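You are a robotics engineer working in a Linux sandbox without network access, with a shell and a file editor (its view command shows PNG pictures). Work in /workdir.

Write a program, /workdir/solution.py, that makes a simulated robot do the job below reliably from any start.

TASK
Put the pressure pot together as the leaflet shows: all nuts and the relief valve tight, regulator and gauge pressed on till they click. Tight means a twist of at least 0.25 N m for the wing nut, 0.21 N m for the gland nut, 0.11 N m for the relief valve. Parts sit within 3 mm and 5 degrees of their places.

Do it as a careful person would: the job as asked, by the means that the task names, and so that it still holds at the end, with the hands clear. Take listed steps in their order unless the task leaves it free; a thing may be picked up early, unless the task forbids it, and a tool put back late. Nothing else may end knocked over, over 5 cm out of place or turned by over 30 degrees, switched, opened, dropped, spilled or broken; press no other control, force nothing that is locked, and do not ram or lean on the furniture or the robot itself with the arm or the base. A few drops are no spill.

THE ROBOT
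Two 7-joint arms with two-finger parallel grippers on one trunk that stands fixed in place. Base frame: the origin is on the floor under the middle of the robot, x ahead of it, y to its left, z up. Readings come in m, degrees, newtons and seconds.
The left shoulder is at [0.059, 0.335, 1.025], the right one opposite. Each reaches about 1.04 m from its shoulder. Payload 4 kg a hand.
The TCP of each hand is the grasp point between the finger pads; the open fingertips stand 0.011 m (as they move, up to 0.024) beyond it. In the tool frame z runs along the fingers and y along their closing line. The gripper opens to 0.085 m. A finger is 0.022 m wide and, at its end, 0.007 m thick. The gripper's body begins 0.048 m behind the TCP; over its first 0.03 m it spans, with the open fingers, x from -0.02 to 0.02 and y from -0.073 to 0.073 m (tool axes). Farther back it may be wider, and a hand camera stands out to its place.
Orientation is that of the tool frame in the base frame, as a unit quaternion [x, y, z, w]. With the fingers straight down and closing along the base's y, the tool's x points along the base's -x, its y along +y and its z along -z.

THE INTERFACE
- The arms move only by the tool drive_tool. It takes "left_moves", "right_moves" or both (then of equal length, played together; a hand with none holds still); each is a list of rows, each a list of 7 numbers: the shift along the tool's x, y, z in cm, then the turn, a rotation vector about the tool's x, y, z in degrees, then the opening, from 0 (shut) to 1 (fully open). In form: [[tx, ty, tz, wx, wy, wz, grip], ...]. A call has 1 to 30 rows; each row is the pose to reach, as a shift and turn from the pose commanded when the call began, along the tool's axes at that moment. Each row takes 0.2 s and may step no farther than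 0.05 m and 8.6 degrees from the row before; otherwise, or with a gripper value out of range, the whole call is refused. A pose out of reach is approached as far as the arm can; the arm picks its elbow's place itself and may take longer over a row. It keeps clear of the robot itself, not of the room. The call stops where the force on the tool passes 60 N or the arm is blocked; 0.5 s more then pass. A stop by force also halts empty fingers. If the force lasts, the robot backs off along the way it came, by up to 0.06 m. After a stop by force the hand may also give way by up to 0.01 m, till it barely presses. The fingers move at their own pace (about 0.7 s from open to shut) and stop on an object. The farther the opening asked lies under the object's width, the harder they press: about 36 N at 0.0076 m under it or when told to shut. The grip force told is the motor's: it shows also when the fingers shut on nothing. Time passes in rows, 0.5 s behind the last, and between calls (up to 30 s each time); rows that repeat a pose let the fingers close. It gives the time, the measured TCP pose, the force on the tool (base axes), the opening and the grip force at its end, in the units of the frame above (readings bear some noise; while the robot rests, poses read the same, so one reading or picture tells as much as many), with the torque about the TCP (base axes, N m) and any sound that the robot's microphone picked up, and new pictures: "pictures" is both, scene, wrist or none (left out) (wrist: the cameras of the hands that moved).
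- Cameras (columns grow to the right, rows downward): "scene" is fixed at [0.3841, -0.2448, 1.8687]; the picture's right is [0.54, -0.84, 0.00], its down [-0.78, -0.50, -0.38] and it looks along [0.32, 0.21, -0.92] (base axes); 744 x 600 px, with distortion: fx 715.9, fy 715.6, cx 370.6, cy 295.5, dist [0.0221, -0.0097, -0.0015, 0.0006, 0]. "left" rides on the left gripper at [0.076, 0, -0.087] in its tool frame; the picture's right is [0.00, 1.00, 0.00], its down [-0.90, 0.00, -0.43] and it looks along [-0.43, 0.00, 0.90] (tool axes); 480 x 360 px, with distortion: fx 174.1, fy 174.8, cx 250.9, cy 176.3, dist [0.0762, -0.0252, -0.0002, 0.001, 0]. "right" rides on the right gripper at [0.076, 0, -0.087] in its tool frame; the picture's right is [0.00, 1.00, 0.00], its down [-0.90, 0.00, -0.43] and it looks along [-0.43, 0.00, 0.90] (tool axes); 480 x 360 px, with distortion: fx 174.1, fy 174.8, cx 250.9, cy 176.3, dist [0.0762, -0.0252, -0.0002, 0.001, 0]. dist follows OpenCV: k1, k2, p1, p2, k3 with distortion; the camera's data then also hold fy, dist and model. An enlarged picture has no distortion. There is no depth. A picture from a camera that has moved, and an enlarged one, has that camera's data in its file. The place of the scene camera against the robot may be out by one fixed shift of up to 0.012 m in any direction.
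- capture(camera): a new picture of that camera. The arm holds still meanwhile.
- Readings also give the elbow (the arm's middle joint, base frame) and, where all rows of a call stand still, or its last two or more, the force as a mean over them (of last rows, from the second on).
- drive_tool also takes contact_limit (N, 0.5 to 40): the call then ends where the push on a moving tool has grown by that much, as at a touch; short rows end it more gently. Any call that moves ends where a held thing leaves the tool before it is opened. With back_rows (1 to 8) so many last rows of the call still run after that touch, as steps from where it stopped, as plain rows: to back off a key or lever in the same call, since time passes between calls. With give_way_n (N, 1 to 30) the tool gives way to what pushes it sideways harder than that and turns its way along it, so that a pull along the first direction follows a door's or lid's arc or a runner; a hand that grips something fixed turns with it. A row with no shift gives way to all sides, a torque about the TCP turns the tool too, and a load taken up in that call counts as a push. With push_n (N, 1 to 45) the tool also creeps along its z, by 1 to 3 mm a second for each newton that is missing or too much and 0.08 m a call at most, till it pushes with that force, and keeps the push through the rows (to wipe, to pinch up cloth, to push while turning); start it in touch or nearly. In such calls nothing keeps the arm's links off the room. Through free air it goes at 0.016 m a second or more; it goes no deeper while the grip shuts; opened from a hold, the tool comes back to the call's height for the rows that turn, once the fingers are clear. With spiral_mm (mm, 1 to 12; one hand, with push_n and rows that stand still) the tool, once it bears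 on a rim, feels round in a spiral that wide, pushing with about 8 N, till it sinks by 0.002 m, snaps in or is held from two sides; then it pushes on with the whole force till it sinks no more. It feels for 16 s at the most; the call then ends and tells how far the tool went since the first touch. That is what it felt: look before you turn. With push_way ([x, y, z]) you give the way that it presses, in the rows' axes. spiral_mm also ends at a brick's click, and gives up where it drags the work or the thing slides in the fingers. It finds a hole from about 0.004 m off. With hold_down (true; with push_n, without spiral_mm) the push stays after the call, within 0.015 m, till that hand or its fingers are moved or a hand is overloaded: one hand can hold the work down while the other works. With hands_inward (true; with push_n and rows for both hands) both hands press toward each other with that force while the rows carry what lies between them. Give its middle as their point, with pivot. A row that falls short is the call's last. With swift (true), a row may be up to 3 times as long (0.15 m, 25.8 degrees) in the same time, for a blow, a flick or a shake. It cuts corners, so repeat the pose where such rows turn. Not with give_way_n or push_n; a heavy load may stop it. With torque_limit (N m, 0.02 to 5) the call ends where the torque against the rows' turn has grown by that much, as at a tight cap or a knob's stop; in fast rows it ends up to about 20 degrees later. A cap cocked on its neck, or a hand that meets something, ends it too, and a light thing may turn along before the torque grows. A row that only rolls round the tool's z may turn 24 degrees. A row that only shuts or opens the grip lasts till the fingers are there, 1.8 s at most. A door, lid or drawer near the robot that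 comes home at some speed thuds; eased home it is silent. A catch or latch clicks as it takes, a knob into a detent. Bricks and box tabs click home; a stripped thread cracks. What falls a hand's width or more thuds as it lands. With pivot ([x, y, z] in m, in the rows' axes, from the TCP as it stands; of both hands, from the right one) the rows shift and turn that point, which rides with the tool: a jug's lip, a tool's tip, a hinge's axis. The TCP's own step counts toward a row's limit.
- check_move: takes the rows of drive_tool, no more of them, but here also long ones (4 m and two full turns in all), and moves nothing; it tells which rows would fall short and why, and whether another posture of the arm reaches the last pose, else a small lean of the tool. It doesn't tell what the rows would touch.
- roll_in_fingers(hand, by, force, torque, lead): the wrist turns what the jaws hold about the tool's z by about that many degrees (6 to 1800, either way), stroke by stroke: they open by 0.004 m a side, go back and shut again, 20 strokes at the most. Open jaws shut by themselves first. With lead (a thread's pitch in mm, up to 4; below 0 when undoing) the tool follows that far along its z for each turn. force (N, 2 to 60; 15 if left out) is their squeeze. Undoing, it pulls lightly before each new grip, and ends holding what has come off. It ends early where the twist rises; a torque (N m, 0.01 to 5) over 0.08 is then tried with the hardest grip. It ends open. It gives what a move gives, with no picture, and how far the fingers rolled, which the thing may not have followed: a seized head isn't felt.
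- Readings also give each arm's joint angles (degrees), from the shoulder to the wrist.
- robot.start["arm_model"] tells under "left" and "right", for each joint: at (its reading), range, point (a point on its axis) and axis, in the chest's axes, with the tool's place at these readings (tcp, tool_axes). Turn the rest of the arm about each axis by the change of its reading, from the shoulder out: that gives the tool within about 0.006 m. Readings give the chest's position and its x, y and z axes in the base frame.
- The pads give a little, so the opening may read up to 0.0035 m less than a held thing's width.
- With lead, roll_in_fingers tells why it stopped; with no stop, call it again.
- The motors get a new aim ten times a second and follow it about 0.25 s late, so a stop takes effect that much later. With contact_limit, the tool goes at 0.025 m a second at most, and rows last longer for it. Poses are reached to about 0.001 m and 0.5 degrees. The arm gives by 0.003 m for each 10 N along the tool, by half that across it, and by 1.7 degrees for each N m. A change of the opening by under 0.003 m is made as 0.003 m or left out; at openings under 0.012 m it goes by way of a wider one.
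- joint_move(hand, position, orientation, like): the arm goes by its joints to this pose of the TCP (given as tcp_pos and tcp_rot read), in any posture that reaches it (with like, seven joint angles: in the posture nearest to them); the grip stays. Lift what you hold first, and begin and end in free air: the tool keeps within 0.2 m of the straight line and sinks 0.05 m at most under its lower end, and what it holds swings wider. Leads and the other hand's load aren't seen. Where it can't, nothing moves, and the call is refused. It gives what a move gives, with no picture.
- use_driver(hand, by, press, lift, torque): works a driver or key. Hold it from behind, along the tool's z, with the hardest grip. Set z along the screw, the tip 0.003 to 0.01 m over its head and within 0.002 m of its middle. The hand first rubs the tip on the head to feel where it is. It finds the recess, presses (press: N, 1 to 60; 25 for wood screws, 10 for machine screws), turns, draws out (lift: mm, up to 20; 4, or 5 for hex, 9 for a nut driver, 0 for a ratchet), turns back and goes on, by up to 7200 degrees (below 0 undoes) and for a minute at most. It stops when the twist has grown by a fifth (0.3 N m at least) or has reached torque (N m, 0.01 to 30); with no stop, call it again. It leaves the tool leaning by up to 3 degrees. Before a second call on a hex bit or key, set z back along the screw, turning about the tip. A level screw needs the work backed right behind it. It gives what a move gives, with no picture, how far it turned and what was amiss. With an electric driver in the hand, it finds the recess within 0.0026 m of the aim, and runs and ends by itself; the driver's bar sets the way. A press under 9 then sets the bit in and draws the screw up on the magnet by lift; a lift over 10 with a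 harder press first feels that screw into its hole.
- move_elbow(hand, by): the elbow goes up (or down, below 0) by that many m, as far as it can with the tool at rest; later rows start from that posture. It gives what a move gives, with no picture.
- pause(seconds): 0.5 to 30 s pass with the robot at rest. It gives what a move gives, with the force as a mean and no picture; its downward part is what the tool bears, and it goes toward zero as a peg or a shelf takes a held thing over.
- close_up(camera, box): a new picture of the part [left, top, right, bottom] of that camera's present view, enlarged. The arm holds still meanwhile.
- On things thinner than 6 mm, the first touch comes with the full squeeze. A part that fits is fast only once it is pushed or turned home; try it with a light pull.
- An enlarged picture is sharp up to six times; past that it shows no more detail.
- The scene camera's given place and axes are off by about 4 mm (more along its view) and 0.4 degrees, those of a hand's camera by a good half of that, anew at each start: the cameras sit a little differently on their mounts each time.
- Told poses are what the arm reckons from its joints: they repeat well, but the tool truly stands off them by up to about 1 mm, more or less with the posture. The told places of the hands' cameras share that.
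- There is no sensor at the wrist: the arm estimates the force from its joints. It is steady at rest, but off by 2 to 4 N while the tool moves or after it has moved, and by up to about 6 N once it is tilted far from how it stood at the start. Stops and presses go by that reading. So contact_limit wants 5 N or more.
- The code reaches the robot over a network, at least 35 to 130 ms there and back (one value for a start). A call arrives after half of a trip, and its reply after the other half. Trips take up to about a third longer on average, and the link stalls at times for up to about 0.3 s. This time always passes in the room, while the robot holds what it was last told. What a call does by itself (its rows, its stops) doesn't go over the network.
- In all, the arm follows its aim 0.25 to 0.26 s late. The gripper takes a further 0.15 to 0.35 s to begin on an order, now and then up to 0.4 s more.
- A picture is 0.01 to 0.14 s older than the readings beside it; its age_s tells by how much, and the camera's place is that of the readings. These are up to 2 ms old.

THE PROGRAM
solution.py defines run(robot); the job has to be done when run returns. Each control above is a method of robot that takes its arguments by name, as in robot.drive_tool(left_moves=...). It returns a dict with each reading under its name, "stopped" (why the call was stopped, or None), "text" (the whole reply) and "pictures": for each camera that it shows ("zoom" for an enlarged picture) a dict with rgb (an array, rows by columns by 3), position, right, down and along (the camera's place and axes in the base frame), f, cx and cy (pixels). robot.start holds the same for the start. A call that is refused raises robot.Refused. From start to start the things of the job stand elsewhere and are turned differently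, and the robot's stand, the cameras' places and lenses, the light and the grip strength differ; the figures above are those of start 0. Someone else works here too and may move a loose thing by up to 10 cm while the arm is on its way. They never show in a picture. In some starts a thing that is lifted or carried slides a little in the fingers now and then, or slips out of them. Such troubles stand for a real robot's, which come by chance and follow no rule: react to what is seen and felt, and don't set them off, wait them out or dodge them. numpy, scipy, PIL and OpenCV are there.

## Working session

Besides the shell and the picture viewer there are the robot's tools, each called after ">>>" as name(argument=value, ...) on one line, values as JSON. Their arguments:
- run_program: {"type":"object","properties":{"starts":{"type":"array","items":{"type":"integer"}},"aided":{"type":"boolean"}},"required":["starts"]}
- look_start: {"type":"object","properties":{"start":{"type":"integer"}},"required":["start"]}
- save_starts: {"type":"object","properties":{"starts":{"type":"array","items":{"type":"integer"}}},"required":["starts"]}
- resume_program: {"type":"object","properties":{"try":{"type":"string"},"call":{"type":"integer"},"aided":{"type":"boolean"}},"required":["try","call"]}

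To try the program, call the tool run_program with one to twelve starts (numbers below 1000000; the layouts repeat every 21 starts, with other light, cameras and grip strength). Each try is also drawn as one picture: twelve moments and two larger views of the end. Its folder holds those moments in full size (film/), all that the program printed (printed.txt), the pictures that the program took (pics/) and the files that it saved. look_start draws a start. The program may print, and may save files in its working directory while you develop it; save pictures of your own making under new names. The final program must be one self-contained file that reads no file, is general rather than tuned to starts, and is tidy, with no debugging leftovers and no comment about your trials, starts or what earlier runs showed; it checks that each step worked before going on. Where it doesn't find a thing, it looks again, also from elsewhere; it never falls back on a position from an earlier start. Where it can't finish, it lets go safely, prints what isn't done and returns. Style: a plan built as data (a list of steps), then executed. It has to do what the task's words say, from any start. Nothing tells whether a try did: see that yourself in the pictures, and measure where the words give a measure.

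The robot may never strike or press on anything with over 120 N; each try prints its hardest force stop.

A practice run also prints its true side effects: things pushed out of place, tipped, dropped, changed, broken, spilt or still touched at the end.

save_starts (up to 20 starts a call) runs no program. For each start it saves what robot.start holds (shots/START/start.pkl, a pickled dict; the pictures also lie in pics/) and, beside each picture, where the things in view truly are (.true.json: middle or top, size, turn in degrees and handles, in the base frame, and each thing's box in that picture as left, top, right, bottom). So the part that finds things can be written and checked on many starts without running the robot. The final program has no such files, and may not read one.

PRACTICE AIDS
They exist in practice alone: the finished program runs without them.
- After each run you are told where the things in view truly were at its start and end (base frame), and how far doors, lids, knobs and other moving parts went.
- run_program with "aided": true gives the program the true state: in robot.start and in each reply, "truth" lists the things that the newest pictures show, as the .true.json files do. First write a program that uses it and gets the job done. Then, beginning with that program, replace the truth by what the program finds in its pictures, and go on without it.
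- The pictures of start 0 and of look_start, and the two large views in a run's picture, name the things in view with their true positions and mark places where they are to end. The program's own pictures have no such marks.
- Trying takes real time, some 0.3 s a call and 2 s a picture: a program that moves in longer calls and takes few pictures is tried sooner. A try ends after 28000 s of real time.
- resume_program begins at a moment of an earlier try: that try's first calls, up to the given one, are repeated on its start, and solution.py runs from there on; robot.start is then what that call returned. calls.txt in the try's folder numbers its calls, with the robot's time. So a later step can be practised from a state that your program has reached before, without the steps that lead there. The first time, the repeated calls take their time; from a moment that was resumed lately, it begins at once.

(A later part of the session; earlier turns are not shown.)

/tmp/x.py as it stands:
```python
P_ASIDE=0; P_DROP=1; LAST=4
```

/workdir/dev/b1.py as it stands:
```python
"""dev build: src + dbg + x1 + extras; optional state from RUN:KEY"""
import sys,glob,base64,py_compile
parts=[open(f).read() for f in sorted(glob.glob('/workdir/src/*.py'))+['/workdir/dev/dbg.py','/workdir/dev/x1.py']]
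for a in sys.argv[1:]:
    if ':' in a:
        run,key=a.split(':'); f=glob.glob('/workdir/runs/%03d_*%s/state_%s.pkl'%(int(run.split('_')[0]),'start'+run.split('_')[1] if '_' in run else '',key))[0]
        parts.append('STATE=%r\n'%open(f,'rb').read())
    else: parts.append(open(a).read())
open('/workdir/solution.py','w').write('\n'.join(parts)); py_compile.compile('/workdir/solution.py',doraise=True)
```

```bash
cd /workdir && grep -n -B3 -A3 "GATE" runs/047_start192/log.txt | cut -c1-230; grep "DROP\|RESULT" runs/047_start192/log.txt | cut -c1-150; echo "P_ASIDE=0.3; P_DROP=0.9" > /tmp/x.py; python3 dev/b1.py /tmp/x.py dev/slip2.py
```

```text
89-  #88 t148 r n11  (505.4 -14.0 1008.2) yaw-179.9 ln25.3 F 1 0 0 Mz -0.10 gap85.3/0 q32,23,91,-65 
90-  tries 0.94 0.94 0.94 0.59
91-  fit19 sight_seated liner (576.6 -14.3 745.9) yaw 3.4 tilt 0.5 q0.94 d-0.1-0.4+0.8 TRUE+1.4+0.3-0.9 y-0 t0
92:GATE liner on
93-   TRUE liner [([0.578, -0.014, 0.792], -90.0, 0, [0.745, 0.84])]
94-   TRUE pot [([0.577, -0.014, 0.803], -87.0, 0, [0.74, 0.865])]
95-!! trouble: the liner slipped out of the fingers
--
143-  #126 t192 r n12  (505.7 -13.7 1009.5) yaw-179.8 ln25.5 F 1 -1 0 Mz -0.11 gap84.8/0 q33,23,91,-65 
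144-  tries 0.98 0.98 0.98 0.98
145-  fit32 sight_seated gasket (576.3 -14.6 838.8) yaw 18.0 tilt 0.5 q0.98 d+0.2-1.2-1.3 TRUE-0.3+0.6+1.2 y+0 t0
146:GATE gasket on
147-   TRUE gasket [([0.576, -0.014, 0.842], -69.0, 0, [0.84, 0.844])]
148-   TRUE pot [([0.577, -0.014, 0.803], -87.0, 0, [0.74, 0.865])]
149-!! trouble: the gasket slipped out of the fingers
--
202-  #168 t253 l n7  (504.8 -15.7 1008.9) yaw179.9 ln25.7 F -1 -1 -3 Mz -0.02 gap85.3/0 q33,26,87,-69 
203-  tries 0.92 0.92 0.92 0.92
204-  fit44 sight_seated lid (576.5 -15.2 844.2) yaw 3.1 tilt 0.2 q0.92 d-0.0-0.3+0.1 TRUE-0.5+1.2-0.2 y-0 t0
205:GATE lid on
206-   TRUE lid [([0.576, -0.014, 0.861], -87.0, 0, [0.844, 0.878])]
207-   TRUE pot [([0.576, -0.014, 0.803], -87.0, 0, [0.74, 0.865])]
208-!! trouble: the lid slipped out of the fingers
--
271-  #229 t333 r n10  (587.6 -9.2 1009.5) yaw-179.9 ln25.5 F 1 -1 0 Mz -0.01 gap85.3/0 q28,31,78,-56 
272-  tries 0.93 0.93 0.93 0.92
273-  fit59 sight_seated washer (659.1 -9.2 848.7) yaw 18.4 tilt 0.2 q0.93 d+0.1+0.1-1.3 TRUE-0.1+0.2+1.3 y-0 t0
274:GATE washer on
275-   TRUE washer [([0.659, -0.009, 0.852], -75.0, 0, [0.85, 0.854]), ([0.587, -0.254, 0.758], -85.0, 0, [0.756, 0.76]), ([0.592, -0.319, 0.758], -85.0, 0, [0.756, 0.76])]
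276-   TRUE pot [([0.576, -0.014, 0.803], -87.0, 0, [0.74, 0.865])]
277-!! trouble: the washer slipped out of the fingers
DROP liner at 93.9 over seat, mouth 97.0 (576.5 -14.1 838.6) yaw 3.2 tilt 0.0
RESULT 0 liner ok 39
DROP gasket at 7.2 over seat, mouth 4.0 (576.6 -13.3 847.6) yaw 18.3 tilt 0.1
RESULT 1 gasket ok 44
DROP lid at 25.0 over seat, mouth 21.5 (577.0 -14.6 868.4) yaw 2.9 tilt 0.0
RESULT 2 lid ok 60
DROP washer at 25.5 over seat, mouth 15.5 (658.2 -9.8 875.0) yaw 18.4 tilt 0.1
RESULT 3 washer ok 37
```

>>> run_program(starts=[204,205,206,207,208,209,210,211], aided=true)

```text
start 204: the program ran to its end; ended at 984 s after 411 calls; force stops 0; side effects: none; picture: runs/048_start204/film.png
truly, at the start (base frame, m): pressure pot middle [0.68, -0.006, 0.803], turned -96.0 degrees; pot liner middle [0.746, -0.206, 0.787], turned -100.0 degrees; lid gasket middle [0.757, -0.421, 0.754], turned -120.0 degrees; pot lid middle [0.753, 0.296, 0.757], turned -83.0 degrees; pick-up tube middle [0.583, 0.384, 0.824], turned -96.0 degrees; clamp washer middle [0.54, -0.199, 0.758], turned -85.0 degrees; clamp washer middle [0.545, -0.264, 0.758], turned -85.0 degrees; clamp washer middle [0.55, -0.329, 0.758], turned -85.0 degrees; wing nut middle [0.595, -0.195, 0.758], turned -85.0 degrees; wing nut middle [0.6, -0.259, 0.758], turned -85.0 degrees; wing nut middle [0.605, -0.324, 0.758], turned -85.0 degrees; gland nut middle [0.576, 0.321, 0.756], turned -96.0 degrees; relief valve middle [0.571, 0.27, 0.766], turned -96.0 degrees; air regulator middle [0.565, 0.221, 0.777], turned -96.0 degrees; air gauge middle [0.558, 0.155, 0.766], turned -96.0 degrees; nut board middle [0.573, -0.262, 0.748], turned -85.0 degrees
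truly, at the end (base frame, m): pressure pot middle [0.576, -0.002, 0.803], turned -95.0 degrees; pot liner middle [0.585, 0.001, 0.871], turned -109.0 degrees; lid gasket middle [0.757, -0.421, 0.754], turned -120.0 degrees; pot lid middle [0.753, 0.296, 0.757], turned -83.0 degrees; pick-up tube middle [0.583, 0.384, 0.824], turned -96.0 degrees; clamp washer middle [0.54, -0.199, 0.758], turned -85.0 degrees; clamp washer middle [0.545, -0.264, 0.758], turned -85.0 degrees; clamp washer middle [0.55, -0.329, 0.758], turned -85.0 degrees; wing nut middle [0.595, -0.195, 0.758], turned -85.0 degrees; wing nut middle [0.6, -0.259, 0.758], turned -85.0 degrees; wing nut middle [0.605, -0.324, 0.758], turned -85.0 degrees; gland nut middle [0.576, 0.321, 0.756], turned -96.0 degrees; relief valve middle [0.571, 0.27, 0.766], turned -96.0 degrees; air regulator middle [0.565, 0.221, 0.777], turned -96.0 degrees; air gauge middle [0.558, 0.155, 0.766], turned -96.0 degrees; fittings block middle [0.57, 0.265, 0.762], turned -96.0 degrees
trouble: the liner slipped out of the fingers
trouble: can't find the liner
trouble: can't find the liner
FAILED

start 205: the program ran to its end; ended at 1976 s after 1476 calls; force stops 0; side effects: none; picture: runs/048_start205/film.png
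truly, at the start (base frame, m): pressure pot middle [0.714, -0.023, 0.803], turned -95.0 degrees; pot liner middle [0.743, -0.218, 0.787], turned -87.0 degrees; lid gasket middle [0.758, -0.423, 0.754], turned -73.0 degrees; pot lid middle [0.799, 0.267, 0.757], turned -91.0 degrees; pick-up tube middle [0.57, 0.37, 0.824], turned -81.0 degrees; clamp washer middle [0.559, -0.184, 0.758], turned -96.0 degrees; clamp washer middle [0.552, -0.249, 0.758], turned -96.0 degrees; clamp washer middle [0.545, -0.314, 0.758], turned -96.0 degrees; wing nut middle [0.614, -0.19, 0.758], turned -96.0 degrees; wing nut middle [0.606, -0.255, 0.758], turned -96.0 degrees; wing nut middle [0.599, -0.32, 0.758], turned -96.0 degrees; gland nut middle [0.581, 0.308, 0.756], turned -81.0 degrees; relief valve middle [0.589, 0.257, 0.766], turned -81.0 degrees; air regulator middle [0.597, 0.209, 0.777], turned -81.0 degrees; air gauge middle [0.607, 0.143, 0.766], turned -81.0 degrees; fittings block middle [0.59, 0.252, 0.762], turned -81.0 degrees
truly, at the end (base frame, m): pressure pot middle [0.554, -0.001, 0.803], turned -145.0 degrees; pot liner middle [0.553, -0.002, 0.792], turned -82.0 degrees; lid gasket middle [0.554, -0.001, 0.842], turned -97.0 degrees; pot lid middle [0.555, -0.001, 0.861], turned -145.0 degrees; pick-up tube middle [0.555, -0.001, 0.832], turned -133.0 degrees; clamp washer middle [0.602, -0.07, 0.852], turned -131.0 degrees; clamp washer middle [0.59, 0.073, 0.852], turned -119.0 degrees; clamp washer middle [0.472, -0.009, 0.852], turned -125.0 degrees; wing nut middle [0.602, -0.07, 0.864], turned 123.0 degrees; wing nut middle [0.59, 0.074, 0.864], turned -84.0 degrees; wing nut middle [0.472, -0.008, 0.864], turned -151.0 degrees; gland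 nut middle [0.555, -0.001, 0.878], turned -32.0 degrees; relief valve middle [0.529, 0.037, 0.876], turned -61.0 degrees; air regulator middle [0.605, 0.004, 0.887], turned -146.0 degrees; air gauge middle [0.537, -0.043, 0.876], turned -146.0 degrees; fittings block middle [0.59, 0.252, 0.762], turned -81.0 degrees
trouble: the liner slipped out of the fingers
trouble: the lid slipped out of the fingers
trouble: the washer slipped out of the fingers
trouble: the washer slipped out of the fingers
trouble: the washer slipped out of the fingers
trouble: the wing nut slipped out of the fingers
trouble: the wing nut slipped out of the fingers
trouble: the wing nut slipped out of the fingers
trouble: the tube slipped out of the fingers
trouble: the gland nut slipped out of the fingers
trouble: the gauge slipped out of the fingers
trouble: the regulator slipped out of the fingers

start 206: the program ran to its end; ended at 1274 s after 559 calls; force stops 0; side effects: none; picture: runs/048_start206/film.png
truly, at the start (base frame, m): pressure pot middle [0.764, 0.017, 0.803], turned -93.0 degrees; pot liner middle [0.869, -0.199, 0.787], turned -75.0 degrees; lid gasket middle [0.748, -0.393, 0.754], turned -87.0 degrees; pot lid middle [0.764, 0.289, 0.757], turned -104.0 degrees; pick-up tube middle [0.584, 0.376, 0.824], turned -90.0 degrees; clamp washer middle [0.543, -0.2, 0.758], turned -83.0 degrees; clamp washer middle [0.551, -0.264, 0.758], turned -83.0 degrees; clamp washer middle [0.56, -0.329, 0.758], turned -83.0 degrees; wing nut middle [0.598, -0.193, 0.758], turned -83.0 degrees; wing nut middle [0.606, -0.257, 0.758], turned -83.0 degrees; wing nut middle [0.614, -0.322, 0.758], turned -83.0 degrees; gland nut middle [0.583, 0.313, 0.756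], turned -90.0 degrees; relief valve middle [0.583, 0.261, 0.766], turned -90.0 degrees; air regulator middle [0.583, 0.213, 0.777], turned -90.0 degrees; air gauge middle [0.583, 0.146, 0.766], turned -90.0 degrees; fittings block middle [0.583, 0.256, 0.762], turned -90.0 degrees
truly, at the end (base frame, m): pressure pot middle [0.567, -0.002, 0.803], turned -97.0 degrees; pot liner middle [0.575, 0.004, 0.871], turned -33.0 degrees; lid gasket middle [0.748, -0.393, 0.754], turned -87.0 degrees; pot lid middle [0.764, 0.289, 0.757], turned -104.0 degrees; pick-up tube middle [0.584, 0.376, 0.824], turned -90.0 degrees; clamp washer middle [0.543, -0.2, 0.758], turned -83.0 degrees; clamp washer middle [0.551, -0.264, 0.758], turned -83.0 degrees; clamp washer middle [0.56, -0.329, 0.758], turned -83.0 degrees; wing nut middle [0.598, -0.193, 0.758], turned -83.0 degrees; wing nut middle [0.606, -0.257, 0.758], turned -83.0 degrees; wing nut middle [0.614, -0.322, 0.758], turned -83.0 degrees; gland nut middle [0.583, 0.313, 0.756], turned -90.0 degrees; relief valve middle [0.583, 0.261, 0.766], turned -90.0 degrees; air regulator middle [0.583, 0.213, 0.777], turned -90.0 degrees; air gauge middle [0.583, 0.146, 0.766], turned -90.0 degrees; fittings block middle [0.583, 0.256, 0.762], turned -90.0 degrees
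trouble: the pot isn't where it was
trouble: the pot isn't where it was
trouble: the pot isn't where it was
trouble: the pot isn't where it was
trouble: the pot isn't where it was
trouble: the pot isn't where it was
trouble: the pot isn't where it was
trouble: the liner slipped out of the fingers
trouble: the liner slipped out of the fingers
trouble: can't find the liner
trouble: can't find the liner
FAILED

start 207: the program ran to its end; ended at 2365 s after 1746 calls; force stops 0; side effects: none; picture: runs/048_start207/film.png
truly, at the start (base frame, m): pressure pot middle [0.68, -0.018, 0.803], turned -82.0 degrees; pot liner middle [0.755, -0.213, 0.787], turned -85.0 degrees; lid gasket middle [0.827, -0.379, 0.754], turned -85.0 degrees; pot lid middle [0.826, 0.257, 0.757], turned -85.0 degrees; pick-up tube middle [0.595, 0.432, 0.824], turned -75.0 degrees; clamp washer middle [0.558, -0.212, 0.758], turned -84.0 degrees; clamp washer middle [0.564, -0.277, 0.758], turned -84.0 degrees; clamp washer middle [0.571, -0.342, 0.758], turned -84.0 degrees; wing nut middle [0.612, -0.207, 0.758], turned -84.0 degrees; wing nut middle [0.619, -0.271, 0.758], turned -84.0 degrees; wing nut middle [0.626, -0.336, 0.758], turned -84.0 degrees; gland nut middle [0.611, 0.371, 0.756], turned -75.0 degrees; relief valve middle [0.625, 0.321, 0.766], turned -75.0 degrees; air regulator middle [0.637, 0.274, 0.777], turned -75.0 degrees; air gauge middle [0.655, 0.21, 0.766], turned -75.0 degrees; nut board middle [0.592, -0.274, 0.748], turned -84.0 degrees
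truly, at the end (base frame, m): pressure pot middle [0.583, -0.014, 0.803], turned -111.0 degrees; pot liner middle [0.583, -0.016, 0.792], turned -165.0 degrees; lid gasket middle [0.582, -0.014, 0.842], turned -34.0 degrees; pot lid middle [0.584, -0.015, 0.861], turned -111.0 degrees; pick-up tube middle [0.584, -0.015, 0.832], turned -142.0 degrees; clamp washer middle [0.661, -0.044, 0.852], turned -155.0 degrees; clamp washer middle [0.57, 0.067, 0.852], turned 104.0 degrees; clamp washer middle [0.519, -0.066, 0.852], turned -94.0 degrees; wing nut middle [0.661, -0.044, 0.864], turned 164.0 degrees; wing nut middle [0.57, 0.068, 0.864], turned 14.0 degrees; wing nut middle [0.519, -0.067, 0.864], turned 32.0 degrees; gland nut middle [0.584, -0.015, 0.878], turned -85.0 degrees; relief valve middle [0.541, 0.001, 0.876], turned -20.0 degrees; air regulator middle [0.622, 0.018, 0.887], turned -110.0 degrees; air gauge middle [0.593, -0.059, 0.876], turned -111.0 degrees; fittings block middle [0.626, 0.316, 0.762], turned -75.0 degrees
trouble: the liner slipped out of the fingers
trouble: the lid slipped out of the fingers
trouble: the washer slipped out of the fingers
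trouble: the washer slipped out of the fingers
trouble: the wing nut slipped out of the fingers
trouble: the wing nut slipped out of the fingers
trouble: the tube slipped out of the fingers
trouble: the gland nut slid in the fingers
trouble: the gland nut slid in the fingers
trouble: the gland nut slipped out of the fingers
trouble: the valve slipped out of the fingers
trouble: the regulator slipped out of the fingers

start 208: the program ran to its end; ended at 1006 s after 422 calls; force stops 0; side effects: none; picture: runs/048_start208/film.png
truly, at the start (base frame, m): pressure pot middle [0.763, -0.016, 0.803], turned -101.0 degrees; pot liner middle [0.765, -0.219, 0.787], turned -87.0 degrees; lid gasket middle [0.806, -0.386, 0.754], turned -86.0 degrees; pot lid middle [0.757, 0.216, 0.757], turned -93.0 degrees; pick-up tube middle [0.604, 0.43, 0.824], turned -95.0 degrees; clamp washer middle [0.587, -0.193, 0.758], turned -88.0 degrees; clamp washer middle [0.59, -0.258, 0.758], turned -88.0 degrees; clamp washer middle [0.592, -0.323, 0.758], turned -88.0 degrees; wing nut middle [0.642, -0.191, 0.758], turned -88.0 degrees; wing nut middle [0.645, -0.256, 0.758], turned -88.0 degrees; wing nut middle [0.647, -0.321, 0.758], turned -88.0 degrees; gland nut middle [0.599, 0.367, 0.756], turned -95.0 degrees; relief valve middle [0.595, 0.315, 0.766], turned -95.0 degrees; air regulator middle [0.591, 0.267, 0.777], turned -95.0 degrees; air gauge middle [0.586, 0.201, 0.766], turned -95.0 degrees; fittings block middle [0.595, 0.31, 0.762], turned -95.0 degrees
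truly, at the end (base frame, m): pressure pot middle [0.575, -0.001, 0.803], turned -101.0 degrees; pot liner middle [0.581, 0.006, 0.871], turned -18.0 degrees; lid gasket middle [0.806, -0.386, 0.754], turned -86.0 degrees; pot lid middle [0.757, 0.216, 0.757], turned -93.0 degrees; pick-up tube middle [0.604, 0.43, 0.824], turned -95.0 degrees; clamp washer middle [0.587, -0.193, 0.758], turned -88.0 degrees; clamp washer middle [0.59, -0.258, 0.758], turned -88.0 degrees; clamp washer middle [0.592, -0.323, 0.758], turned -88.0 degrees; wing nut middle [0.642, -0.191, 0.758], turned -88.0 degrees; wing nut middle [0.645, -0.256, 0.758], turned -88.0 degrees; wing nut middle [0.647, -0.321, 0.758], turned -88.0 degrees; gland nut middle [0.599, 0.367, 0.756], turned -95.0 degrees; relief valve middle [0.595, 0.315, 0.766], turned -95.0 degrees; air regulator middle [0.591, 0.267, 0.777], turned -95.0 degrees; air gauge middle [0.586, 0.201, 0.766], turned -95.0 degrees; fittings block middle [0.595, 0.31, 0.762], turned -95.0 degrees
trouble: the liner slipped out of the fingers
trouble: can't find the liner
trouble: can't find the liner
FAILED

start 209: the program ran to its end; ended at 2225 s after 1542 calls; force stops 0; side effects: none; picture: runs/048_start209/film.png
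truly, at the start (base frame, m): pressure pot middle [0.695, -0.003, 0.803], turned -82.0 degrees; pot liner middle [0.818, -0.215, 0.787], turned -93.0 degrees; lid gasket middle [0.817, -0.414, 0.754], turned -78.0 degrees; pot lid middle [0.762, 0.263, 0.757], turned -79.0 degrees; pick-up tube middle [0.585, 0.429, 0.824], turned -88.0 degrees; clamp washer middle [0.551, -0.207, 0.758], turned -88.0 degrees; clamp washer middle [0.554, -0.272, 0.758], turned -88.0 degrees; clamp washer middle [0.556, -0.337, 0.758], turned -88.0 degrees; wing nut middle [0.606, -0.205, 0.758], turned -88.0 degrees; wing nut middle [0.609, -0.27, 0.758], turned -88.0 degrees; wing nut middle [0.611, -0.335, 0.758], turned -88.0 degrees; gland nut middle [0.587, 0.366, 0.756], turned -88.0 degrees; relief valve middle [0.589, 0.314, 0.766], turned -88.0 degrees; air regulator middle [0.59, 0.265, 0.777], turned -88.0 degrees; air gauge middle [0.592, 0.199, 0.766], turned -88.0 degrees; nut board middle [0.582, -0.271, 0.748], turned -88.0 degrees
truly, at the end (base frame, m): pressure pot middle [0.569, -0.018, 0.803], turned -119.0 degrees; pot liner middle [0.571, -0.018, 0.792], turned -95.0 degrees; lid gasket middle [0.569, -0.017, 0.842], turned -136.0 degrees; pot lid middle [0.57, -0.017, 0.861], turned -119.0 degrees; pick-up tube middle [0.57, -0.017, 0.832], turned -143.0 degrees; clamp washer middle [0.642, -0.057, 0.852], turned -123.0 degrees; clamp washer middle [0.568, 0.065, 0.852], turned -87.0 degrees; clamp washer middle [0.499, -0.061, 0.852], turned -162.0 degrees; wing nut middle [0.642, -0.058, 0.864], turned 143.0 degrees; wing nut middle [0.567, 0.065, 0.864], turned -99.0 degrees; wing nut middle [0.498, -0.061, 0.864], turned 24.0 degrees; gland nut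 middle [0.57, -0.017, 0.878], turned -21.0 degrees; relief valve middle [0.529, 0.005, 0.876], turned -26.0 degrees; air regulator middle [0.612, 0.01, 0.887], turned -120.0 degrees; air gauge middle [0.572, -0.062, 0.876], turned -119.0 degrees; fittings block middle [0.589, 0.309, 0.762], turned -88.0 degrees
trouble: the liner slipped out of the fingers
trouble: the lid slipped out of the fingers
trouble: the washer slipped out of the fingers
trouble: the washer slipped out of the fingers
trouble: the wing nut slipped out of the fingers
trouble: the wing nut slipped out of the fingers
trouble: the wing nut slipped out of the fingers
trouble: the tube slipped out of the fingers
trouble: the valve slipped out of the fingers
trouble: the gauge slipped out of the fingers
trouble: the regulator slipped out of the fingers

start 210: the program ran to its end; ended at 1004 s after 409 calls; force stops 0; side effects: none; picture: runs/048_start210/film.png
truly, at the start (base frame, m): pressure pot middle [0.706, -0.014, 0.803], turned -100.0 degrees; pot liner middle [0.755, -0.214, 0.787], turned -103.0 degrees; lid gasket middle [0.812, -0.411, 0.754], turned -69.0 degrees; pot lid middle [0.787, 0.264, 0.757], turned -114.0 degrees; pick-up tube middle [0.569, 0.38, 0.824], turned -90.0 degrees; clamp washer middle [0.554, -0.224, 0.758], turned -83.0 degrees; clamp washer middle [0.561, -0.289, 0.758], turned -83.0 degrees; clamp washer middle [0.568, -0.354, 0.758], turned -83.0 degrees; wing nut middle [0.608, -0.218, 0.758], turned -83.0 degrees; wing nut middle [0.616, -0.283, 0.758], turned -83.0 degrees; wing nut middle [0.623, -0.347, 0.758], turned -83.0 degrees; gland nut middle [0.569, 0.317, 0.756], turned -90.0 degrees; relief valve middle [0.569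, 0.265, 0.766], turned -90.0 degrees; air regulator middle [0.568, 0.217, 0.777], turned -90.0 degrees; air gauge middle [0.568, 0.15, 0.766], turned -90.0 degrees; nut board middle [0.589, -0.286, 0.748], turned -83.0 degrees
truly, at the end (base frame, m): pressure pot middle [0.578, -0.002, 0.803], turned -100.0 degrees; pot liner middle [0.586, 0.002, 0.869], turned -38.0 degrees; lid gasket middle [0.812, -0.411, 0.754], turned -69.0 degrees; pot lid middle [0.787, 0.264, 0.757], turned -114.0 degrees; pick-up tube middle [0.569, 0.38, 0.824], turned -90.0 degrees; clamp washer middle [0.554, -0.224, 0.758], turned -83.0 degrees; clamp washer middle [0.561, -0.289, 0.758], turned -83.0 degrees; clamp washer middle [0.568, -0.354, 0.758], turned -83.0 degrees; wing nut middle [0.608, -0.218, 0.758], turned -83.0 degrees; wing nut middle [0.616, -0.283, 0.758], turned -83.0 degrees; wing nut middle [0.623, -0.347, 0.758], turned -83.0 degrees; gland nut middle [0.569, 0.317, 0.756], turned -90.0 degrees; relief valve middle [0.569, 0.265, 0.766], turned -90.0 degrees; air regulator middle [0.568, 0.217, 0.777], turned -90.0 degrees; air gauge middle [0.568, 0.15, 0.766], turned -90.0 degrees; fittings block middle [0.569, 0.26, 0.762], turned -90.0 degrees
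trouble: the liner slipped out of the fingers
trouble: can't find the liner
trouble: can't find the liner
FAILED

start 211: the program ran to its end; ended at 971 s after 403 calls; force stops 0; side effects: none; picture: runs/048_start211/film.png
truly, at the start (base frame, m): pressure pot middle [0.672, -0.01, 0.803], turned -75.0 degrees; pot liner middle [0.815, -0.222, 0.787], turned -91.0 degrees; lid gasket middle [0.789, -0.395, 0.754], turned -97.0 degrees; pot lid middle [0.779, 0.258, 0.757], turned -88.0 degrees; pick-up tube middle [0.626, 0.429, 0.824], turned -94.0 degrees; clamp washer middle [0.557, -0.217, 0.758], turned -80.0 degrees; clamp washer middle [0.569, -0.281, 0.758], turned -80.0 degrees; clamp washer middle [0.581, -0.345, 0.758], turned -80.0 degrees; wing nut middle [0.612, -0.207, 0.758], turned -80.0 degrees; wing nut middle [0.623, -0.271, 0.758], turned -80.0 degrees; wing nut middle [0.635, -0.335, 0.758], turned -80.0 degrees; gland nut middle [0.622, 0.366, 0.756], turned -94.0 degrees; relief valve middle [0.618, 0.314, 0.766], turned -94.0 degrees; air regulator middle [0.615, 0.266, 0.777], turned -94.0 degrees; air gauge middle [0.611, 0.199, 0.766], turned -94.0 degrees; nut board middle [0.597, -0.276, 0.748], turned -80.0 degrees
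truly, at the end (base frame, m): pressure pot middle [0.575, -0.021, 0.803], turned -77.0 degrees; pot liner middle [0.58, -0.014, 0.866], turned -37.0 degrees; lid gasket middle [0.789, -0.395, 0.754], turned -97.0 degrees; pot lid middle [0.779, 0.258, 0.757], turned -88.0 degrees; pick-up tube middle [0.626, 0.429, 0.824], turned -94.0 degrees; clamp washer middle [0.557, -0.217, 0.758], turned -80.0 degrees; clamp washer middle [0.569, -0.281, 0.758], turned -80.0 degrees; clamp washer middle [0.581, -0.345, 0.758], turned -80.0 degrees; wing nut middle [0.612, -0.207, 0.758], turned -80.0 degrees; wing nut middle [0.623, -0.271, 0.758], turned -80.0 degrees; wing nut middle [0.635, -0.335, 0.758], turned -80.0 degrees; gland nut middle [0.622, 0.366, 0.756], turned -94.0 degrees; relief valve middle [0.618, 0.314, 0.766], turned -94.0 degrees; air regulator middle [0.615, 0.266, 0.777], turned -94.0 degrees; air gauge middle [0.611, 0.199, 0.766], turned -94.0 degrees; fittings block middle [0.618, 0.309, 0.762], turned -94.0 degrees
trouble: the liner slipped out of the fingers
trouble: can't find the liner
trouble: can't find the liner
FAILED
```

```bash
cd /workdir && for s in 204 205 206 207 208 209 210 211; do echo "== $s"; grep -h -A1 "DROP liner\|GATE liner" runs/048_start$s/log.txt | grep -v "^--\|#" | cut -c1-130; done; echo; grep -h "GATE" runs/048_start20[579]/log.txt | sort | uniq -c; grep -h "RESULT" runs/048_start20[579]/log.txt | awk '{printf "%s:%s ",$3,$NF} /regul/{print ""}'; echo; grep -v "^  #\|tries" runs/048_start206/log.txt | sed -n 18,70p | cut -c1-200
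```

```text
== 204
DROP liner aside (557.7 -17.7 867.4) yaw -19.9 tilt 0.0
GATE liner off
   TRUE liner [([0.585, 0.001, 0.871], -109.0, 34, [0.783, 0.958])]
== 205
DROP liner at 58.6 over seat, mouth 97.0 (570.8 -1.7 802.9) yaw 54.1 tilt 0.3
GATE liner on
   TRUE liner [([0.57, -0.002, 0.792], -33.0, 0, [0.745, 0.84])]
== 206
GATE liner off
   TRUE liner [([0.864, -0.198, 0.787], -81.0, 0, [0.74, 0.835])]
DROP liner aside (545.4 -11.1 866.9) yaw 53.0 tilt 0.1
GATE liner off
   TRUE liner [([0.575, 0.004, 0.871], -33.0, 34, [0.786, 0.955])]
== 207
DROP liner at 61.1 over seat, mouth 97.0 (575.3 -17.2 805.5) yaw -52.0 tilt 0.1
GATE liner on
   TRUE liner [([0.576, -0.018, 0.792], -136.0, 0, [0.745, 0.84])]
== 208
DROP liner aside (554.3 -14.6 867.5) yaw 93.8 tilt 0.2
GATE liner off
   TRUE liner [([0.581, 0.006, 0.871], -18.0, 36, [0.784, 0.957])]
== 209
DROP liner at 63.3 over seat, mouth 97.0 (575.7 -17.4 808.6) yaw 37.5 tilt 0.2
GATE liner on
   TRUE liner [([0.577, -0.017, 0.792], -59.0, 0, [0.745, 0.84])]
== 210
DROP liner aside (554.6 -11.0 866.2) yaw 65.4 tilt 0.3
GATE liner off
   TRUE liner [([0.586, 0.002, 0.869], -38.0, 31, [0.784, 0.953])]
== 211
DROP liner aside (561.5 -41.1 866.8) yaw 43.3 tilt 0.1
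GATE liner off
   TRUE liner [([0.58, -0.014, 0.866], -37.0, 24, [0.796, 0.935])]

      2 GATE gauge on
      2 GATE gland nut on
      3 GATE lid on
      3 GATE liner on
      3 GATE regulator on
      3 GATE tube on
      2 GATE valve on
      2 GATE washer off
      5 GATE washer on
      8 GATE wing nut on
liner:39 gasket:37 lid:63 washer:38 washer:36 washer:37 wing:259 wing:214 wing:189 tube:36 gland:179 valve:169 gauge:53 regulator:63 
liner:39 gasket:44 lid:60 washer:69 washer:29 washer:37 wing:107 wing:266 wing:309 tube:36 gland:295 valve:288 gauge:52 regulator:55 
liner:39 gasket:37 lid:61 washer:37 washer:29 washer:94 wing:273 wing:234 wing:179 tube:37 gland:75 valve:274 gauge:51 regulator:62 

  fit3 locate pot (763.7 14.0 741.0) yaw -2.7 tilt 0.0 q0.96 d-0.7-0.1+1.0 TRUE+0.3+3.0-1.0 y-0 t0
  fit4 sight pot (764.3 13.8 740.0) yaw -2.5 tilt 0.0 q0.83 d+0.6-0.1+0.0 TRUE-0.3+3.2+0.0 y-0 t0
!! trouble: the pot isn't where it was
> recover
> search
  assign pot 0.87 TRUE-1.8+0.8+0.0 y-1 t0 | next []
> draw_pot
  scan 0.98
  fit5 locate pot (764.6 13.9 741.1) yaw -2.8 tilt 0.0 q0.94 d+0.4-0.7+1.1 TRUE-0.6+3.1-1.1 y-0 t0
  fit6 sight pot (764.5 14.0 740.0) yaw -2.7 tilt 0.0 q0.87 d-0.1+0.1+0.0 TRUE-0.5+3.0+0.0 y-0 t0
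  scan 0.98
  fit7 locate pot (763.4 13.8 741.0) yaw -2.6 tilt 0.0 q0.96 d+0.4-0.2+1.0 TRUE+0.6+3.2-1.0 y-0 t0
  fit8 sight pot (763.9 13.7 740.0) yaw -2.4 tilt 0.0 q0.85 d+0.5-0.1+0.0 TRUE+0.1+3.3+0.0 y-1 t0
!! trouble: the pot isn't where it was
> recover
> search
  assign pot 0.87 TRUE-2.3+0.9+0.0 y-1 t0 | next []
> draw_pot
  scan 0.97
  fit9 locate pot (764.7 14.0 741.3) yaw -2.8 tilt 0.0 q0.93 d+0.0-0.5+1.3 TRUE-0.7+3.0-1.3 y-0 t0
  fit10 sight pot (764.6 14.1 740.0) yaw -2.8 tilt 0.0 q0.84 d-0.1+0.0+0.0 TRUE-0.6+2.9+0.0 y-0 t0
  scan 0.98
  fit11 locate pot (763.4 13.8 741.1) yaw -2.6 tilt 0.0 q0.96 d+0.3-0.3+1.1 TRUE+0.6+3.2-1.1 y-0 t0
  fit12 sight pot (764.0 13.6 740.0) yaw -2.4 tilt 0.0 q0.82 d+0.6-0.2+0.0 TRUE+0.0+3.4+0.0 y-1 t0
!! trouble: the pot isn't where it was
> recover
> search
  assign pot 0.87 TRUE-1.7+1.0+0.0 y-0 t0 | next []
> draw_pot
  scan 0.98
  fit13 locate pot (764.8 14.2 741.4) yaw -2.6 tilt 0.0 q0.93 d+0.6-0.2+1.4 TRUE-0.8+2.8-1.4 y-0 t0
  fit14 sight pot (764.7 14.2 740.0) yaw -2.6 tilt 0.0 q0.83 d-0.1+0.1+0.0 TRUE-0.7+2.8+0.0 y-0 t0
  scan 0.98
  fit15 locate pot (763.4 13.9 741.0) yaw -2.6 tilt 0.0 q0.96 d+0.3-0.3+1.0 TRUE+0.6+3.1-1.0 y-0 t0
  fit16 sight pot (764.0 13.8 740.0) yaw -2.4 tilt 0.0 q0.83 d+0.6-0.1+0.0 TRUE+0.0+3.2+0.0 y-1 t0
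!! trouble: the pot isn't where it was
> recover
> search
  assign pot 0.87 TRUE-1.7+0.7+0.0 y-1 t0 | next []
> draw_pot
  scan 0.96
  fit17 locate pot (765.1 13.9 741.4) yaw -2.8 tilt 0.0 q0.94 d-0.6-0.8+1.4 TRUE-1.1+3.1-1.4 y-0 t0
  fit18 sight pot (764.9 14.0 740.0) yaw -2.7 tilt 0.0 q0.82 d-0.2+0.1+0.0 TRUE-0.9+3.0+0.0 y-0 t0
  scan 0.98
  fit19 locate pot (763.4 14.0 741.1) yaw -2.7 tilt 0.0 q0.96 d+0.0-0.0+1.1 TRUE+0.6+3.0-1.1 y-0 t0
  fit20 sight pot (764.0 13.8 740.0) yaw -2.5 tilt 0.0 q0.81 d+0.6-0.2+0.0 TRUE-0.0+3.2+0.0 y-1 t0
!! trouble: the pot isn't where it was
> recover
> search
  assign pot 0.86 TRUE-1.8+1.4+0.0 y+0 t0 | next []
> draw_pot
  scan 0.97
  fit21 locate pot (764.7 13.9 741.5) yaw -2.6 tilt 0.0 q0.93 d+0.5-0.2+1.5 TRUE-0.7+3.1-1.5 y+1 t0
```

```bash
cd /workdir && cat dev/fits.py | head -30; sed -n 60,135p src/20_shapes.py
```

```text
import sys,glob,cv2,numpy as np,os
run=sys.argv[1]
run=sorted(glob.glob('/workdir/runs/*'))[int(run)] if run.startswith('-') else glob.glob('/workdir/runs/%03d_*%s'%(int(run.split('_')[0]),'start'+run.split('_')[1] if '_' in run else ''))[0]
f=[]
for part in sys.argv[2].split(','):
    a,b=(part.split('-')*2)[:2]
    for i in range(int(a),int(b)+1): f+=sorted(glob.glob(run+'/fit%03d_*.jpg'%i))
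cols=int(sys.argv[3]) if len(sys.argv)>3 else 3; W=int(sys.argv[4]) if len(sys.argv)>4 else 480
ims=[cv2.resize(cv2.imread(x),(W,W*3//4),interpolation=cv2.INTER_AREA) for x in f]
while len(ims)%cols: ims.append(np.zeros_like(ims[0]))
cv2.imwrite('/tmp/a.png',np.vstack([np.hstack(ims[i:i+cols]) for i in range(0,len(ims),cols)])); print(run,len(f))
    marks: np.ndarray = None             # edges that tell how it is turned
    flanks: list = field(default_factory=list)   # (x, y, r, z0, z1, look): sides of cylinders
    period: float = 360.0
    sketch: np.ndarray = None            # edges to search by, where the body's are too fine for that
    profiles: tuple = ()                 # (look, corners (r, z) from the bottom up) of turned bodies, for any side
    bar: bool = False                    # whether it shows as a pale bar along its axis

    def __post_init__(self):
        self.solids = np.array(self.solids, float).reshape(-1, 5) * MM
        self.radius = float(max(np.hypot(x, y) + r for x, y, r, _, _ in self.solids))
        self.height = float(self.solids[:, 4].max())
        self.middle = UP * self.height / 2
        self.extent = float(np.hypot(self.radius, self.height / 2))

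    @property
    def plain(self):
        """The same part as it looks from afar."""
        body = self.body if self.sketch is None else self.sketch
        return Shape(body, self.solids / MM, profiles=self.profiles, bar=self.bar)

    def near(self, at, radius):
        """The same part with only the marks round one spot."""
        return Shape(self.marks[np.hypot(*(self.marks[:, :2] / MM - at[:2]).T) < radius], self.solids / MM)


STUDS = [tuple(toward(a)[:2] * 83) for a in (0, 120, -120)]
PIN, VALVE_PORT, REGULATOR_PORT, GAUGE_PORT = (-86.4, 0), (-45, 0), (24, 38), (24, -38)
PORTS = {VALVE_PORT: (5, 23.5), REGULATOR_PORT: (5.7, 27), GAUGE_PORT: (4, 27)}      # radius and top
LID_SEAT = 104
NEEDLE, ACROSS_NEEDLE = toward(135), toward(225)
STUD_TIPS = [ring(125.5, 2.95, ANY, at=at) for at in STUDS]
FLANGE = ring(94.5, 95.7, LIGHTER, NEAR)
LID_MARKS = np.vstack([ring(6, 7.7, RED, at=PIN), ring(33.3, 5.3, DARKER), ring(34, 6.2, DARKER)]
                      + [hexagon(z, r, BRASS, side, at) for at in PORTS
                         for z, r, side in ((14, 10.2, FAR), (6.2, 10, NEAR))]
                      + [ring(top, r - 1.1, ANY, at=at) for at, (r, top) in PORTS.items()])
LID_SOLIDS = [(0, 0, 95.2, 0, 6), (0, 0, 13, 6, 25), (0, 0, 10, 25, 33.3)] + [(*at, 9, 6, 14) for at in PORTS] \
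    + [(*at, r, 14, top - 0.5) for at, (r, top) in PORTS.items()]
POT_SOLIDS = [(0, 0, 65, 0, 94), (0, 0, 95, 94, 100), (*PIN, 3, 100, 111.3)] + [(*at, 4, 100, 123) for at in STUDS]

SHAPES = {
    "pot": Shape(
        np.vstack([ring(100, 95.05, LIGHTER, FAR, n=160), FLANGE]), POT_SOLIDS,
        np.vstack([drum(100, 111.3, 3, RED, PIN)] + STUD_TIPS), [(*PIN, 3, 101, 110.5, RED)]),
    "liner": Shape(
        np.vstack([ring(95, 61.1, LIGHTER, FAR), ring(95, 59.2, DARKER), ring(95, 61.1, ANY, NEAR)]),
        [(0, 0, 60.5, 0, 95)], sketch=drum(0.5, 95, 60.9, LIGHTER)),
    "gasket": Shape(
        np.vstack([drum(0.3, 3.7, 76.3, RED), ring(3.7, 66, NOT_RED, NEAR)]),
        [(*(toward(a)[:2] * 71), 5, 0, 4) for a in range(0, 360, 10)]),
    "lid": Shape(
        np.vstack([ring(6, 95.2, LIGHTER, FAR, n=160), ring(0.5, 95.7, LIGHTER, NEAR)]), LID_SOLIDS,
        np.vstack([LID_MARKS] + [ring(6, 4.5, DARKER, at=at) for at in STUDS])),
    "closed pot": Shape(
        np.vstack([ring(LID_SEAT + 6, 95.2, LIGHTER, n=160), FLANGE]),
        POT_SOLIDS + [(x, y, r, z0 + LID_SEAT, z1 + LID_SEAT) for x, y, r, z0, z1 in LID_SOLIDS],
        np.vstack([raised(LID_MARKS, LID_SEAT)] + STUD_TIPS)),
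    "washer": Shape(
        np.vstack([drum(0.3, 3.4, 10.93, DARKER), ring(4, 10.4, LIGHTER), ring(4, 4.95, DARKER),
                   ring(3.4, 4.38, LIGHTER, NEAR)]), [(0, 0, 11, 0, 4)],
        sketch=np.vstack([drum(0.3, 3.4, 10.93, ANY), ring(3.4, 4.38, ANY)])),
    "wing nut": Shape(
        np.vstack([ring(10.3, 4.31, DARKER, n=48), ring(11, 7.9, ANY)]),
        [(0, 0, 8.5, 0, 10.4)] + [(0, y, 2.2, 4, 19) for y in (-17, -14, -11, 11, 14, 17)],
        wings(), period=180.0),
    "tube": Shape(
        np.vstack([ring(152, 2.93, DARKER, n=36), ring(152, 4.5, LIGHTER, n=36), ring(150.1, 5.96, ANY, FAR),
                   ring(126.2, 8.8, ANY), ring(121.8, 8.6, ANY, NEAR), ring(0.3, 5, ANY, NEAR)]),
        [(0, 0, 5, 0, 122), (0, 0, 8.8, 122, 126), (0, 0, 6, 126, 150.5), (0, 0, 4.5, 150.5, 152)],
        flanks=[(0, 0, 6, 130, 149, ANY), (0, 0, 5, 3, 115, ANY)]),
    "gland nut": Shape(
        np.vstack([ring(15.3, 7.15, DARKER, n=48), ring(15.3, 14.93, ANY),
                   ring(15.1, 15.3, BRASS, FAR), ring(0.6, 15.5, BRASS, NEAR)]), [(0, 0, 15.5, 0, 15.3)]),
    "valve": Shape(
        np.vstack([ring(33.9, 7.54, RED, FAR), ring(26.6, 6.7, RED, NEAR), ring(22, 9.92, BRASS, FAR),
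                   ring(0.7, 10, BRASS, NEAR)]),
```

```bash
cd /workdir && grep -n "" runs/048_start206/log.txt | sed -n '14,32p' | cut -c1-170; echo ...; grep -n -B12 -A2 "GATE liner off" runs/048_start206/log.txt | head -18 | cut -c1-170; echo; awk '/!! trouble: the pot/{n++} n==7' runs/048_start206/log.txt | grep "#" | head -14 | cut -c1-150; sed -n 15,110p src/40_hand.py
```

```text
14:  assign valve 0.56 TRUE-1.2+1.1+0.0 y-0 t0 | next ['0.22 (710 295)']
15:  assign gauge 0.81 TRUE-0.8+2.8+0.0 y+0 t0 | next []
16:  assign regulator 0.89 TRUE-0.4+2.4+0.0 y+0 t0 | next ['0.15 (587 148)']
17:> draw_pot
18:  #17 t44 l n9  (430.2 498.9 1019.1) yaw179.9 ln0.2 F 0 -1 -0 Mz 0.29 gap85.3/0 q-26,15,94,24 
19:  #18 t47 r n11  (749.1 7.3 970.1) yaw-153.5 ln30.1 F -1 2 -0 Mz -0.19 gap85.3/0 q19,48,56,-9 
20:  scan 0.97
21:  fit1 locate pot (764.7 14.0 741.3) yaw -2.7 tilt 0.0 q0.94 d-0.3+1.0+1.3 TRUE-0.7+3.0-1.3 y-0 t0
22:  fit2 sight pot (764.4 14.1 740.0) yaw -2.7 tilt 0.0 q0.85 d-0.2+0.1+0.0 TRUE-0.4+2.9+0.0 y-0 t0
23:  #21 t53 r n7  (730.8 9.0 910.9) yaw-176.0 ln20.0 F -1 2 0 Mz -0.06 gap50.4/0 q23,54,49,-28 
24:  #22 t54 r n1  (730.7 8.9 895.1) yaw-176.0 ln20.0 F 0 1 2 Mz -0.21 gap50.4/0 q23,55,50,-29 
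25:  scan 0.98
26:  fit3 locate pot (763.7 14.0 741.0) yaw -2.7 tilt 0.0 q0.96 d-0.7-0.1+1.0 TRUE+0.3+3.0-1.0 y-0 t0
27:  fit4 sight pot (764.3 13.8 740.0) yaw -2.5 tilt 0.0 q0.83 d+0.6-0.1+0.0 TRUE-0.3+3.2+0.0 y-0 t0
28:  #25 t58 r n2 con=10 (729.3 11.8 847.6) yaw-175.5 ln20.0 F 1 5 0 Mz -0.21 gap50.0/0 q23,58,54,-29 STOP-force row 2 
29:!! trouble: the pot isn't where it was
30:> recover
31:> search
32:  #26 t59 r n2  (730.5 8.7 911.8) yaw-175.6 ln20.0 F -1 0 0 Mz -0.14 gap50.4/0 q23,54,49,-28 
...
202-  fit42 locate liner (868.5 -198.8 740.5) yaw 0.0 tilt 0.0 q0.95 d-0.1+0.2-0.2 TRUE+0.5-0.2-0.5 y+0 t0
203-  fit43 settle liner (868.6 -198.9 740.5) yaw 0.0 tilt 0.0 q0.93 d+0.1-0.1-0.0 TRUE+0.4-0.1-0.5 y+0 t0
204-  fit44 settle liner (868.6 -198.9 740.2) yaw 0.0 tilt 0.0 q0.94 d+0.0+0.0+0.2 TRUE+0.4-0.1-0.2 y+0 t0
205-  #183 t375 r n1 con=7 (844.6 -143.4 840.4) yaw-164.9 ln30.1 F -2 2 1 Mz -0.21 gap26.5/0 q16,60,54,9 
206-  #184 t376 r n1  (845.2 -142.5 840.5) yaw-164.9 ln30.1 F -2 2 0 Mz -0.25 gap5.6/36 q16,60,54,9 
207-  tries 0.91 0.91 0.91
208-  fit45 check_load liner (867.2 -196.9 740.4) yaw -0.0 tilt 0.2 q0.91 d-1.2+1.5+0.0 TRUE-0.2-0.1-0.4 y+0 t0
209-  #187 t378 r n2  (844.9 -142.5 855.8) yaw-165.0 ln30.1 F -1 3 -1 Mz -0.27 gap5.6/36 q16,59,53,9 
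210-> line_up right liner 
211-> carry right 
212-  #188 t379 r n1  (844.9 -142.4 863.9) yaw-165.0 ln30.1 F -1 2 -0 Mz -0.23 gap7.6/0 q16,58,53,9 
213-  #189 t380 r n8  (839.9 -141.1 863.6) yaw-164.4 ln30.2 F -2 2 -0 Mz -0.28 gap0.0/30 q16,58,55,9 stopped in row 1 (right hand): the held thing left the tool; the comm
214:GATE liner off
215-   TRUE liner [([0.864, -0.198, 0.787], -81.0, 0, [0.74, 0.835])]
216-   TRUE pot [([0.567, -0.002, 0.803], -97.0, 0, [0.74, 0.865])]
--
251-  fit52 check_load liner (545.6 -11.4 892.5) yaw 53.0 tilt 0.2 q0.90 d+0.0-0.4-0.0 TRUE+0.4+0.4-0.5 y+0 t0
252-  #221 t434 r n1  (562.2 -66.8 966.6) yaw-157.3 ln30.0 F -1 2 -0 Mz -0.25 gap5.2/35 q33,22,103,-9 

  #119 t261 r n2  (730.4 8.3 912.2) yaw-175.7 ln20.1 F 0 2 0 Mz -0.09 gap50.4/0 q27,54,50,-22 
  #121 t266 r n18  (430.1 -500.2 1020.3) yaw179.9 ln0.4 F -1 1 0 Mz -0.10 gap50.4/0 q-21,15,94,26 
  #122 t270 l n14  (632.9 13.7 1008.5) yaw179.9 ln25.4 F 1 -0 -0 Mz 0.02 gap85.3/0 q35,35,70,-44 
  #125 t277 l n16  (430.0 499.3 1020.0) yaw-179.9 ln0.4 F 1 -0 0 Mz 0.11 gap85.3/0 q-21,15,94,26 
  #126 t282 r n18  (750.5 9.0 969.8) yaw-153.8 ln30.2 F -2 0 1 Mz -0.18 gap85.3/0 q24,47,56,-2 
  #129 t287 r n7  (730.5 9.1 910.9) yaw-175.5 ln20.2 F -1 2 0 Mz -0.11 gap50.4/0 q27,54,50,-22 
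  #130 t288 r n1  (731.2 9.1 895.1) yaw-175.5 ln20.2 F -1 3 -0 Mz -0.27 gap50.4/0 q27,54,51,-22 
  #133 t292 r n2 con=10 (731.1 10.8 849.6) yaw-175.9 ln20.1 F -1 3 7 Mz -0.24 gap50.4/0 q28,57,54,-23 
  #135 t298 r n21  (580.3 -3.9 845.7) yaw-176.0 ln20.3 F 6 3 1 Mz -0.10 gap50.0/0 q36,40,92,-30 
  #137 t302 r n10  (524.4 -4.5 846.8) yaw-175.8 ln20.1 F 7 2 -0 Mz -0.22 gap50.0/0 q41,36,101,-33 
  #139 t304 r n1  (534.2 -1.9 848.4) yaw-175.6 ln19.8 F -1 2 0 Mz -0.18 gap50.4/0 q40,37,98,-32 
  #141 t307 r n2  (534.4 -1.6 908.6) yaw-175.6 ln19.8 F 0 2 1 Mz -0.14 gap50.4/0 q40,31,95,-32 
  #143 t310 r n7  (558.6 -10.6 976.6) yaw-147.0 ln9.9 F 0 1 -0 Mz -0.10 gap85.3/0 q30,35,72,-2 
  #146 t312 r n1  (551.9 -15.6 977.6) yaw-147.1 ln10.0 F 1 2 -0 Mz -0.14 gap85.3/0 q30,33,74,-2 

def tool_axes(yaw, lean=0.0):
    """Fingers down, the camera trailing the heading `yaw`; with `lean` they point ahead along it."""
    return turn(UP, yaw) @ turn((0, 1, 0), -lean) @ POINTING_DOWN


def tip_length(gap):
    """How far the fingertips stand beyond the TCP."""
    return np.sqrt(0.0568 ** 2 - (gap / 2 - 0.00535) ** 2) - 0.032


def hand_boxes(gap):
    """The hand as boxes (low corner, high corner) in the tool's frame."""
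    g, t = gap / 2 / MM, tip_length(gap) / MM
    wide = 66 + g / 4.5
    side = [(-11, g, t - 38, 11, g + 7.5, t), (-11, g, t - 40, 11, g + 14, t - 6),
            (-15, g, t - 56, 15, g + 31, t - 40), (-19, 0, t - 72, 19, (g + 31 + wide) / 2, t - 56),
            (-20, 0, -95, 20, wide, t - 72)]
    boxes = side + [(x0, -y1, z0, x1, -y0, z1) for x0, y0, z0, x1, y1, z1 in side]
    boxes += [(-38, -38, -260, 38, 38, -99), (-55, -17, -122, -30, 17, -82), (64, -15, -117, 99, 15, -82),
              (35, -47, -175, 80, 47, -130)]
    return np.array(boxes).reshape(-1, 2, 3) * MM


@lru_cache
def hand_points(gap):
    """Points all over the hand, in the tool's frame."""
    points = []
    for low, high in hand_boxes(gap):
        pitch = 0.007 if high[2] > -0.09 else 0.016
        grid = np.stack(np.meshgrid(*[np.linspace(a, b, 2 + int((b - a) / pitch)) for a, b in zip(low, high)]), -1)
        grid = grid.reshape(-1, 3)
        points.append(grid[np.any(np.isclose(grid, low) | np.isclose(grid, high), 1)])
    return np.vstack(points)


def behind_boxes(boxes, points, eye):
    ray = eye - points
    ray = np.where(np.abs(ray) < 1e-9, 1e-9, ray)
    a, b = (boxes[:, None, 0] - points) / ray, (boxes[:, None, 1] - points) / ray
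    return np.any(np.maximum(np.minimum(a, b).max(2), 0) < np.minimum(np.maximum(a, b).min(2), 1), 0)


def reach_left(side, tool):
    """How much farther the arm could stretch at this pose; less where the wrist is bent hard or near the other arm."""
    wrist, shoulder = tool((0, 0, -WRIST)), SHOULDERS[side]
    left = ARM - np.linalg.norm(wrist - shoulder)
    bend = degrees_between(unit(wrist - shoulder), tool.R[:, 2]) - 60 * np.sqrt(max(left, 0))
    return min(left, ARM - left - FOLDED, 5 * (BEND - bend) * MM, np.sign(shoulder[1]) * wrist[1] + 0.26)


def swing_and_twist(R):
    """Splits tool axes into a lean (rotation vector) and the heading before it."""
    axis = np.cross(-UP, R[:, 2])
    swing = unit(axis) * np.arctan2(np.linalg.norm(axis), -R[2, 2])
    return swing, heading(-(Rotation.from_rotvec(-swing).as_matrix() @ R)[:, 0])


def bearing(side, point):
    return heading(point - SHOULDERS[side])


def spin(side, tool):
    """The wrist's roll, 0 to 360. Its last joint ends near 0, where the camera faces the shoulder."""
    return (swing_and_twist(tool.R)[1] - bearing(side, tool((0, 0, -WRIST)))) % 360


def spin_left(side, tool):
    """How far the wrist could roll on, the shorter way, in degrees."""
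    return 152 - abs(spin(side, tool) - 180)


def outline(shape, pose, margin=0.0):
    """Points round a part, for a picture to take in."""
    return pose(np.vstack([AROUND * (r + margin) + [x, y, z] for x, y, r, z0, z1 in shape.solids for z in (z0, z1)]))


class Trouble(Exception):
    """A step didn't go as it should."""


@dataclass
class Load:
    part: "Part"
    pose: Pose           # in the tool's frame
    gap: float           # of the fingers as they took it
    quality: float = 0   # of its last sighting in the fingers


class Hand:
    def __init__(self, robot, side):
        self.robot, self.side = robot, side
        self.reply = robot.start
        self.opening = FULL
        self.aim, self.landings = self.pose, 3      # where the present command brings the tool
        self.at_rest, self.landed = True, False
```

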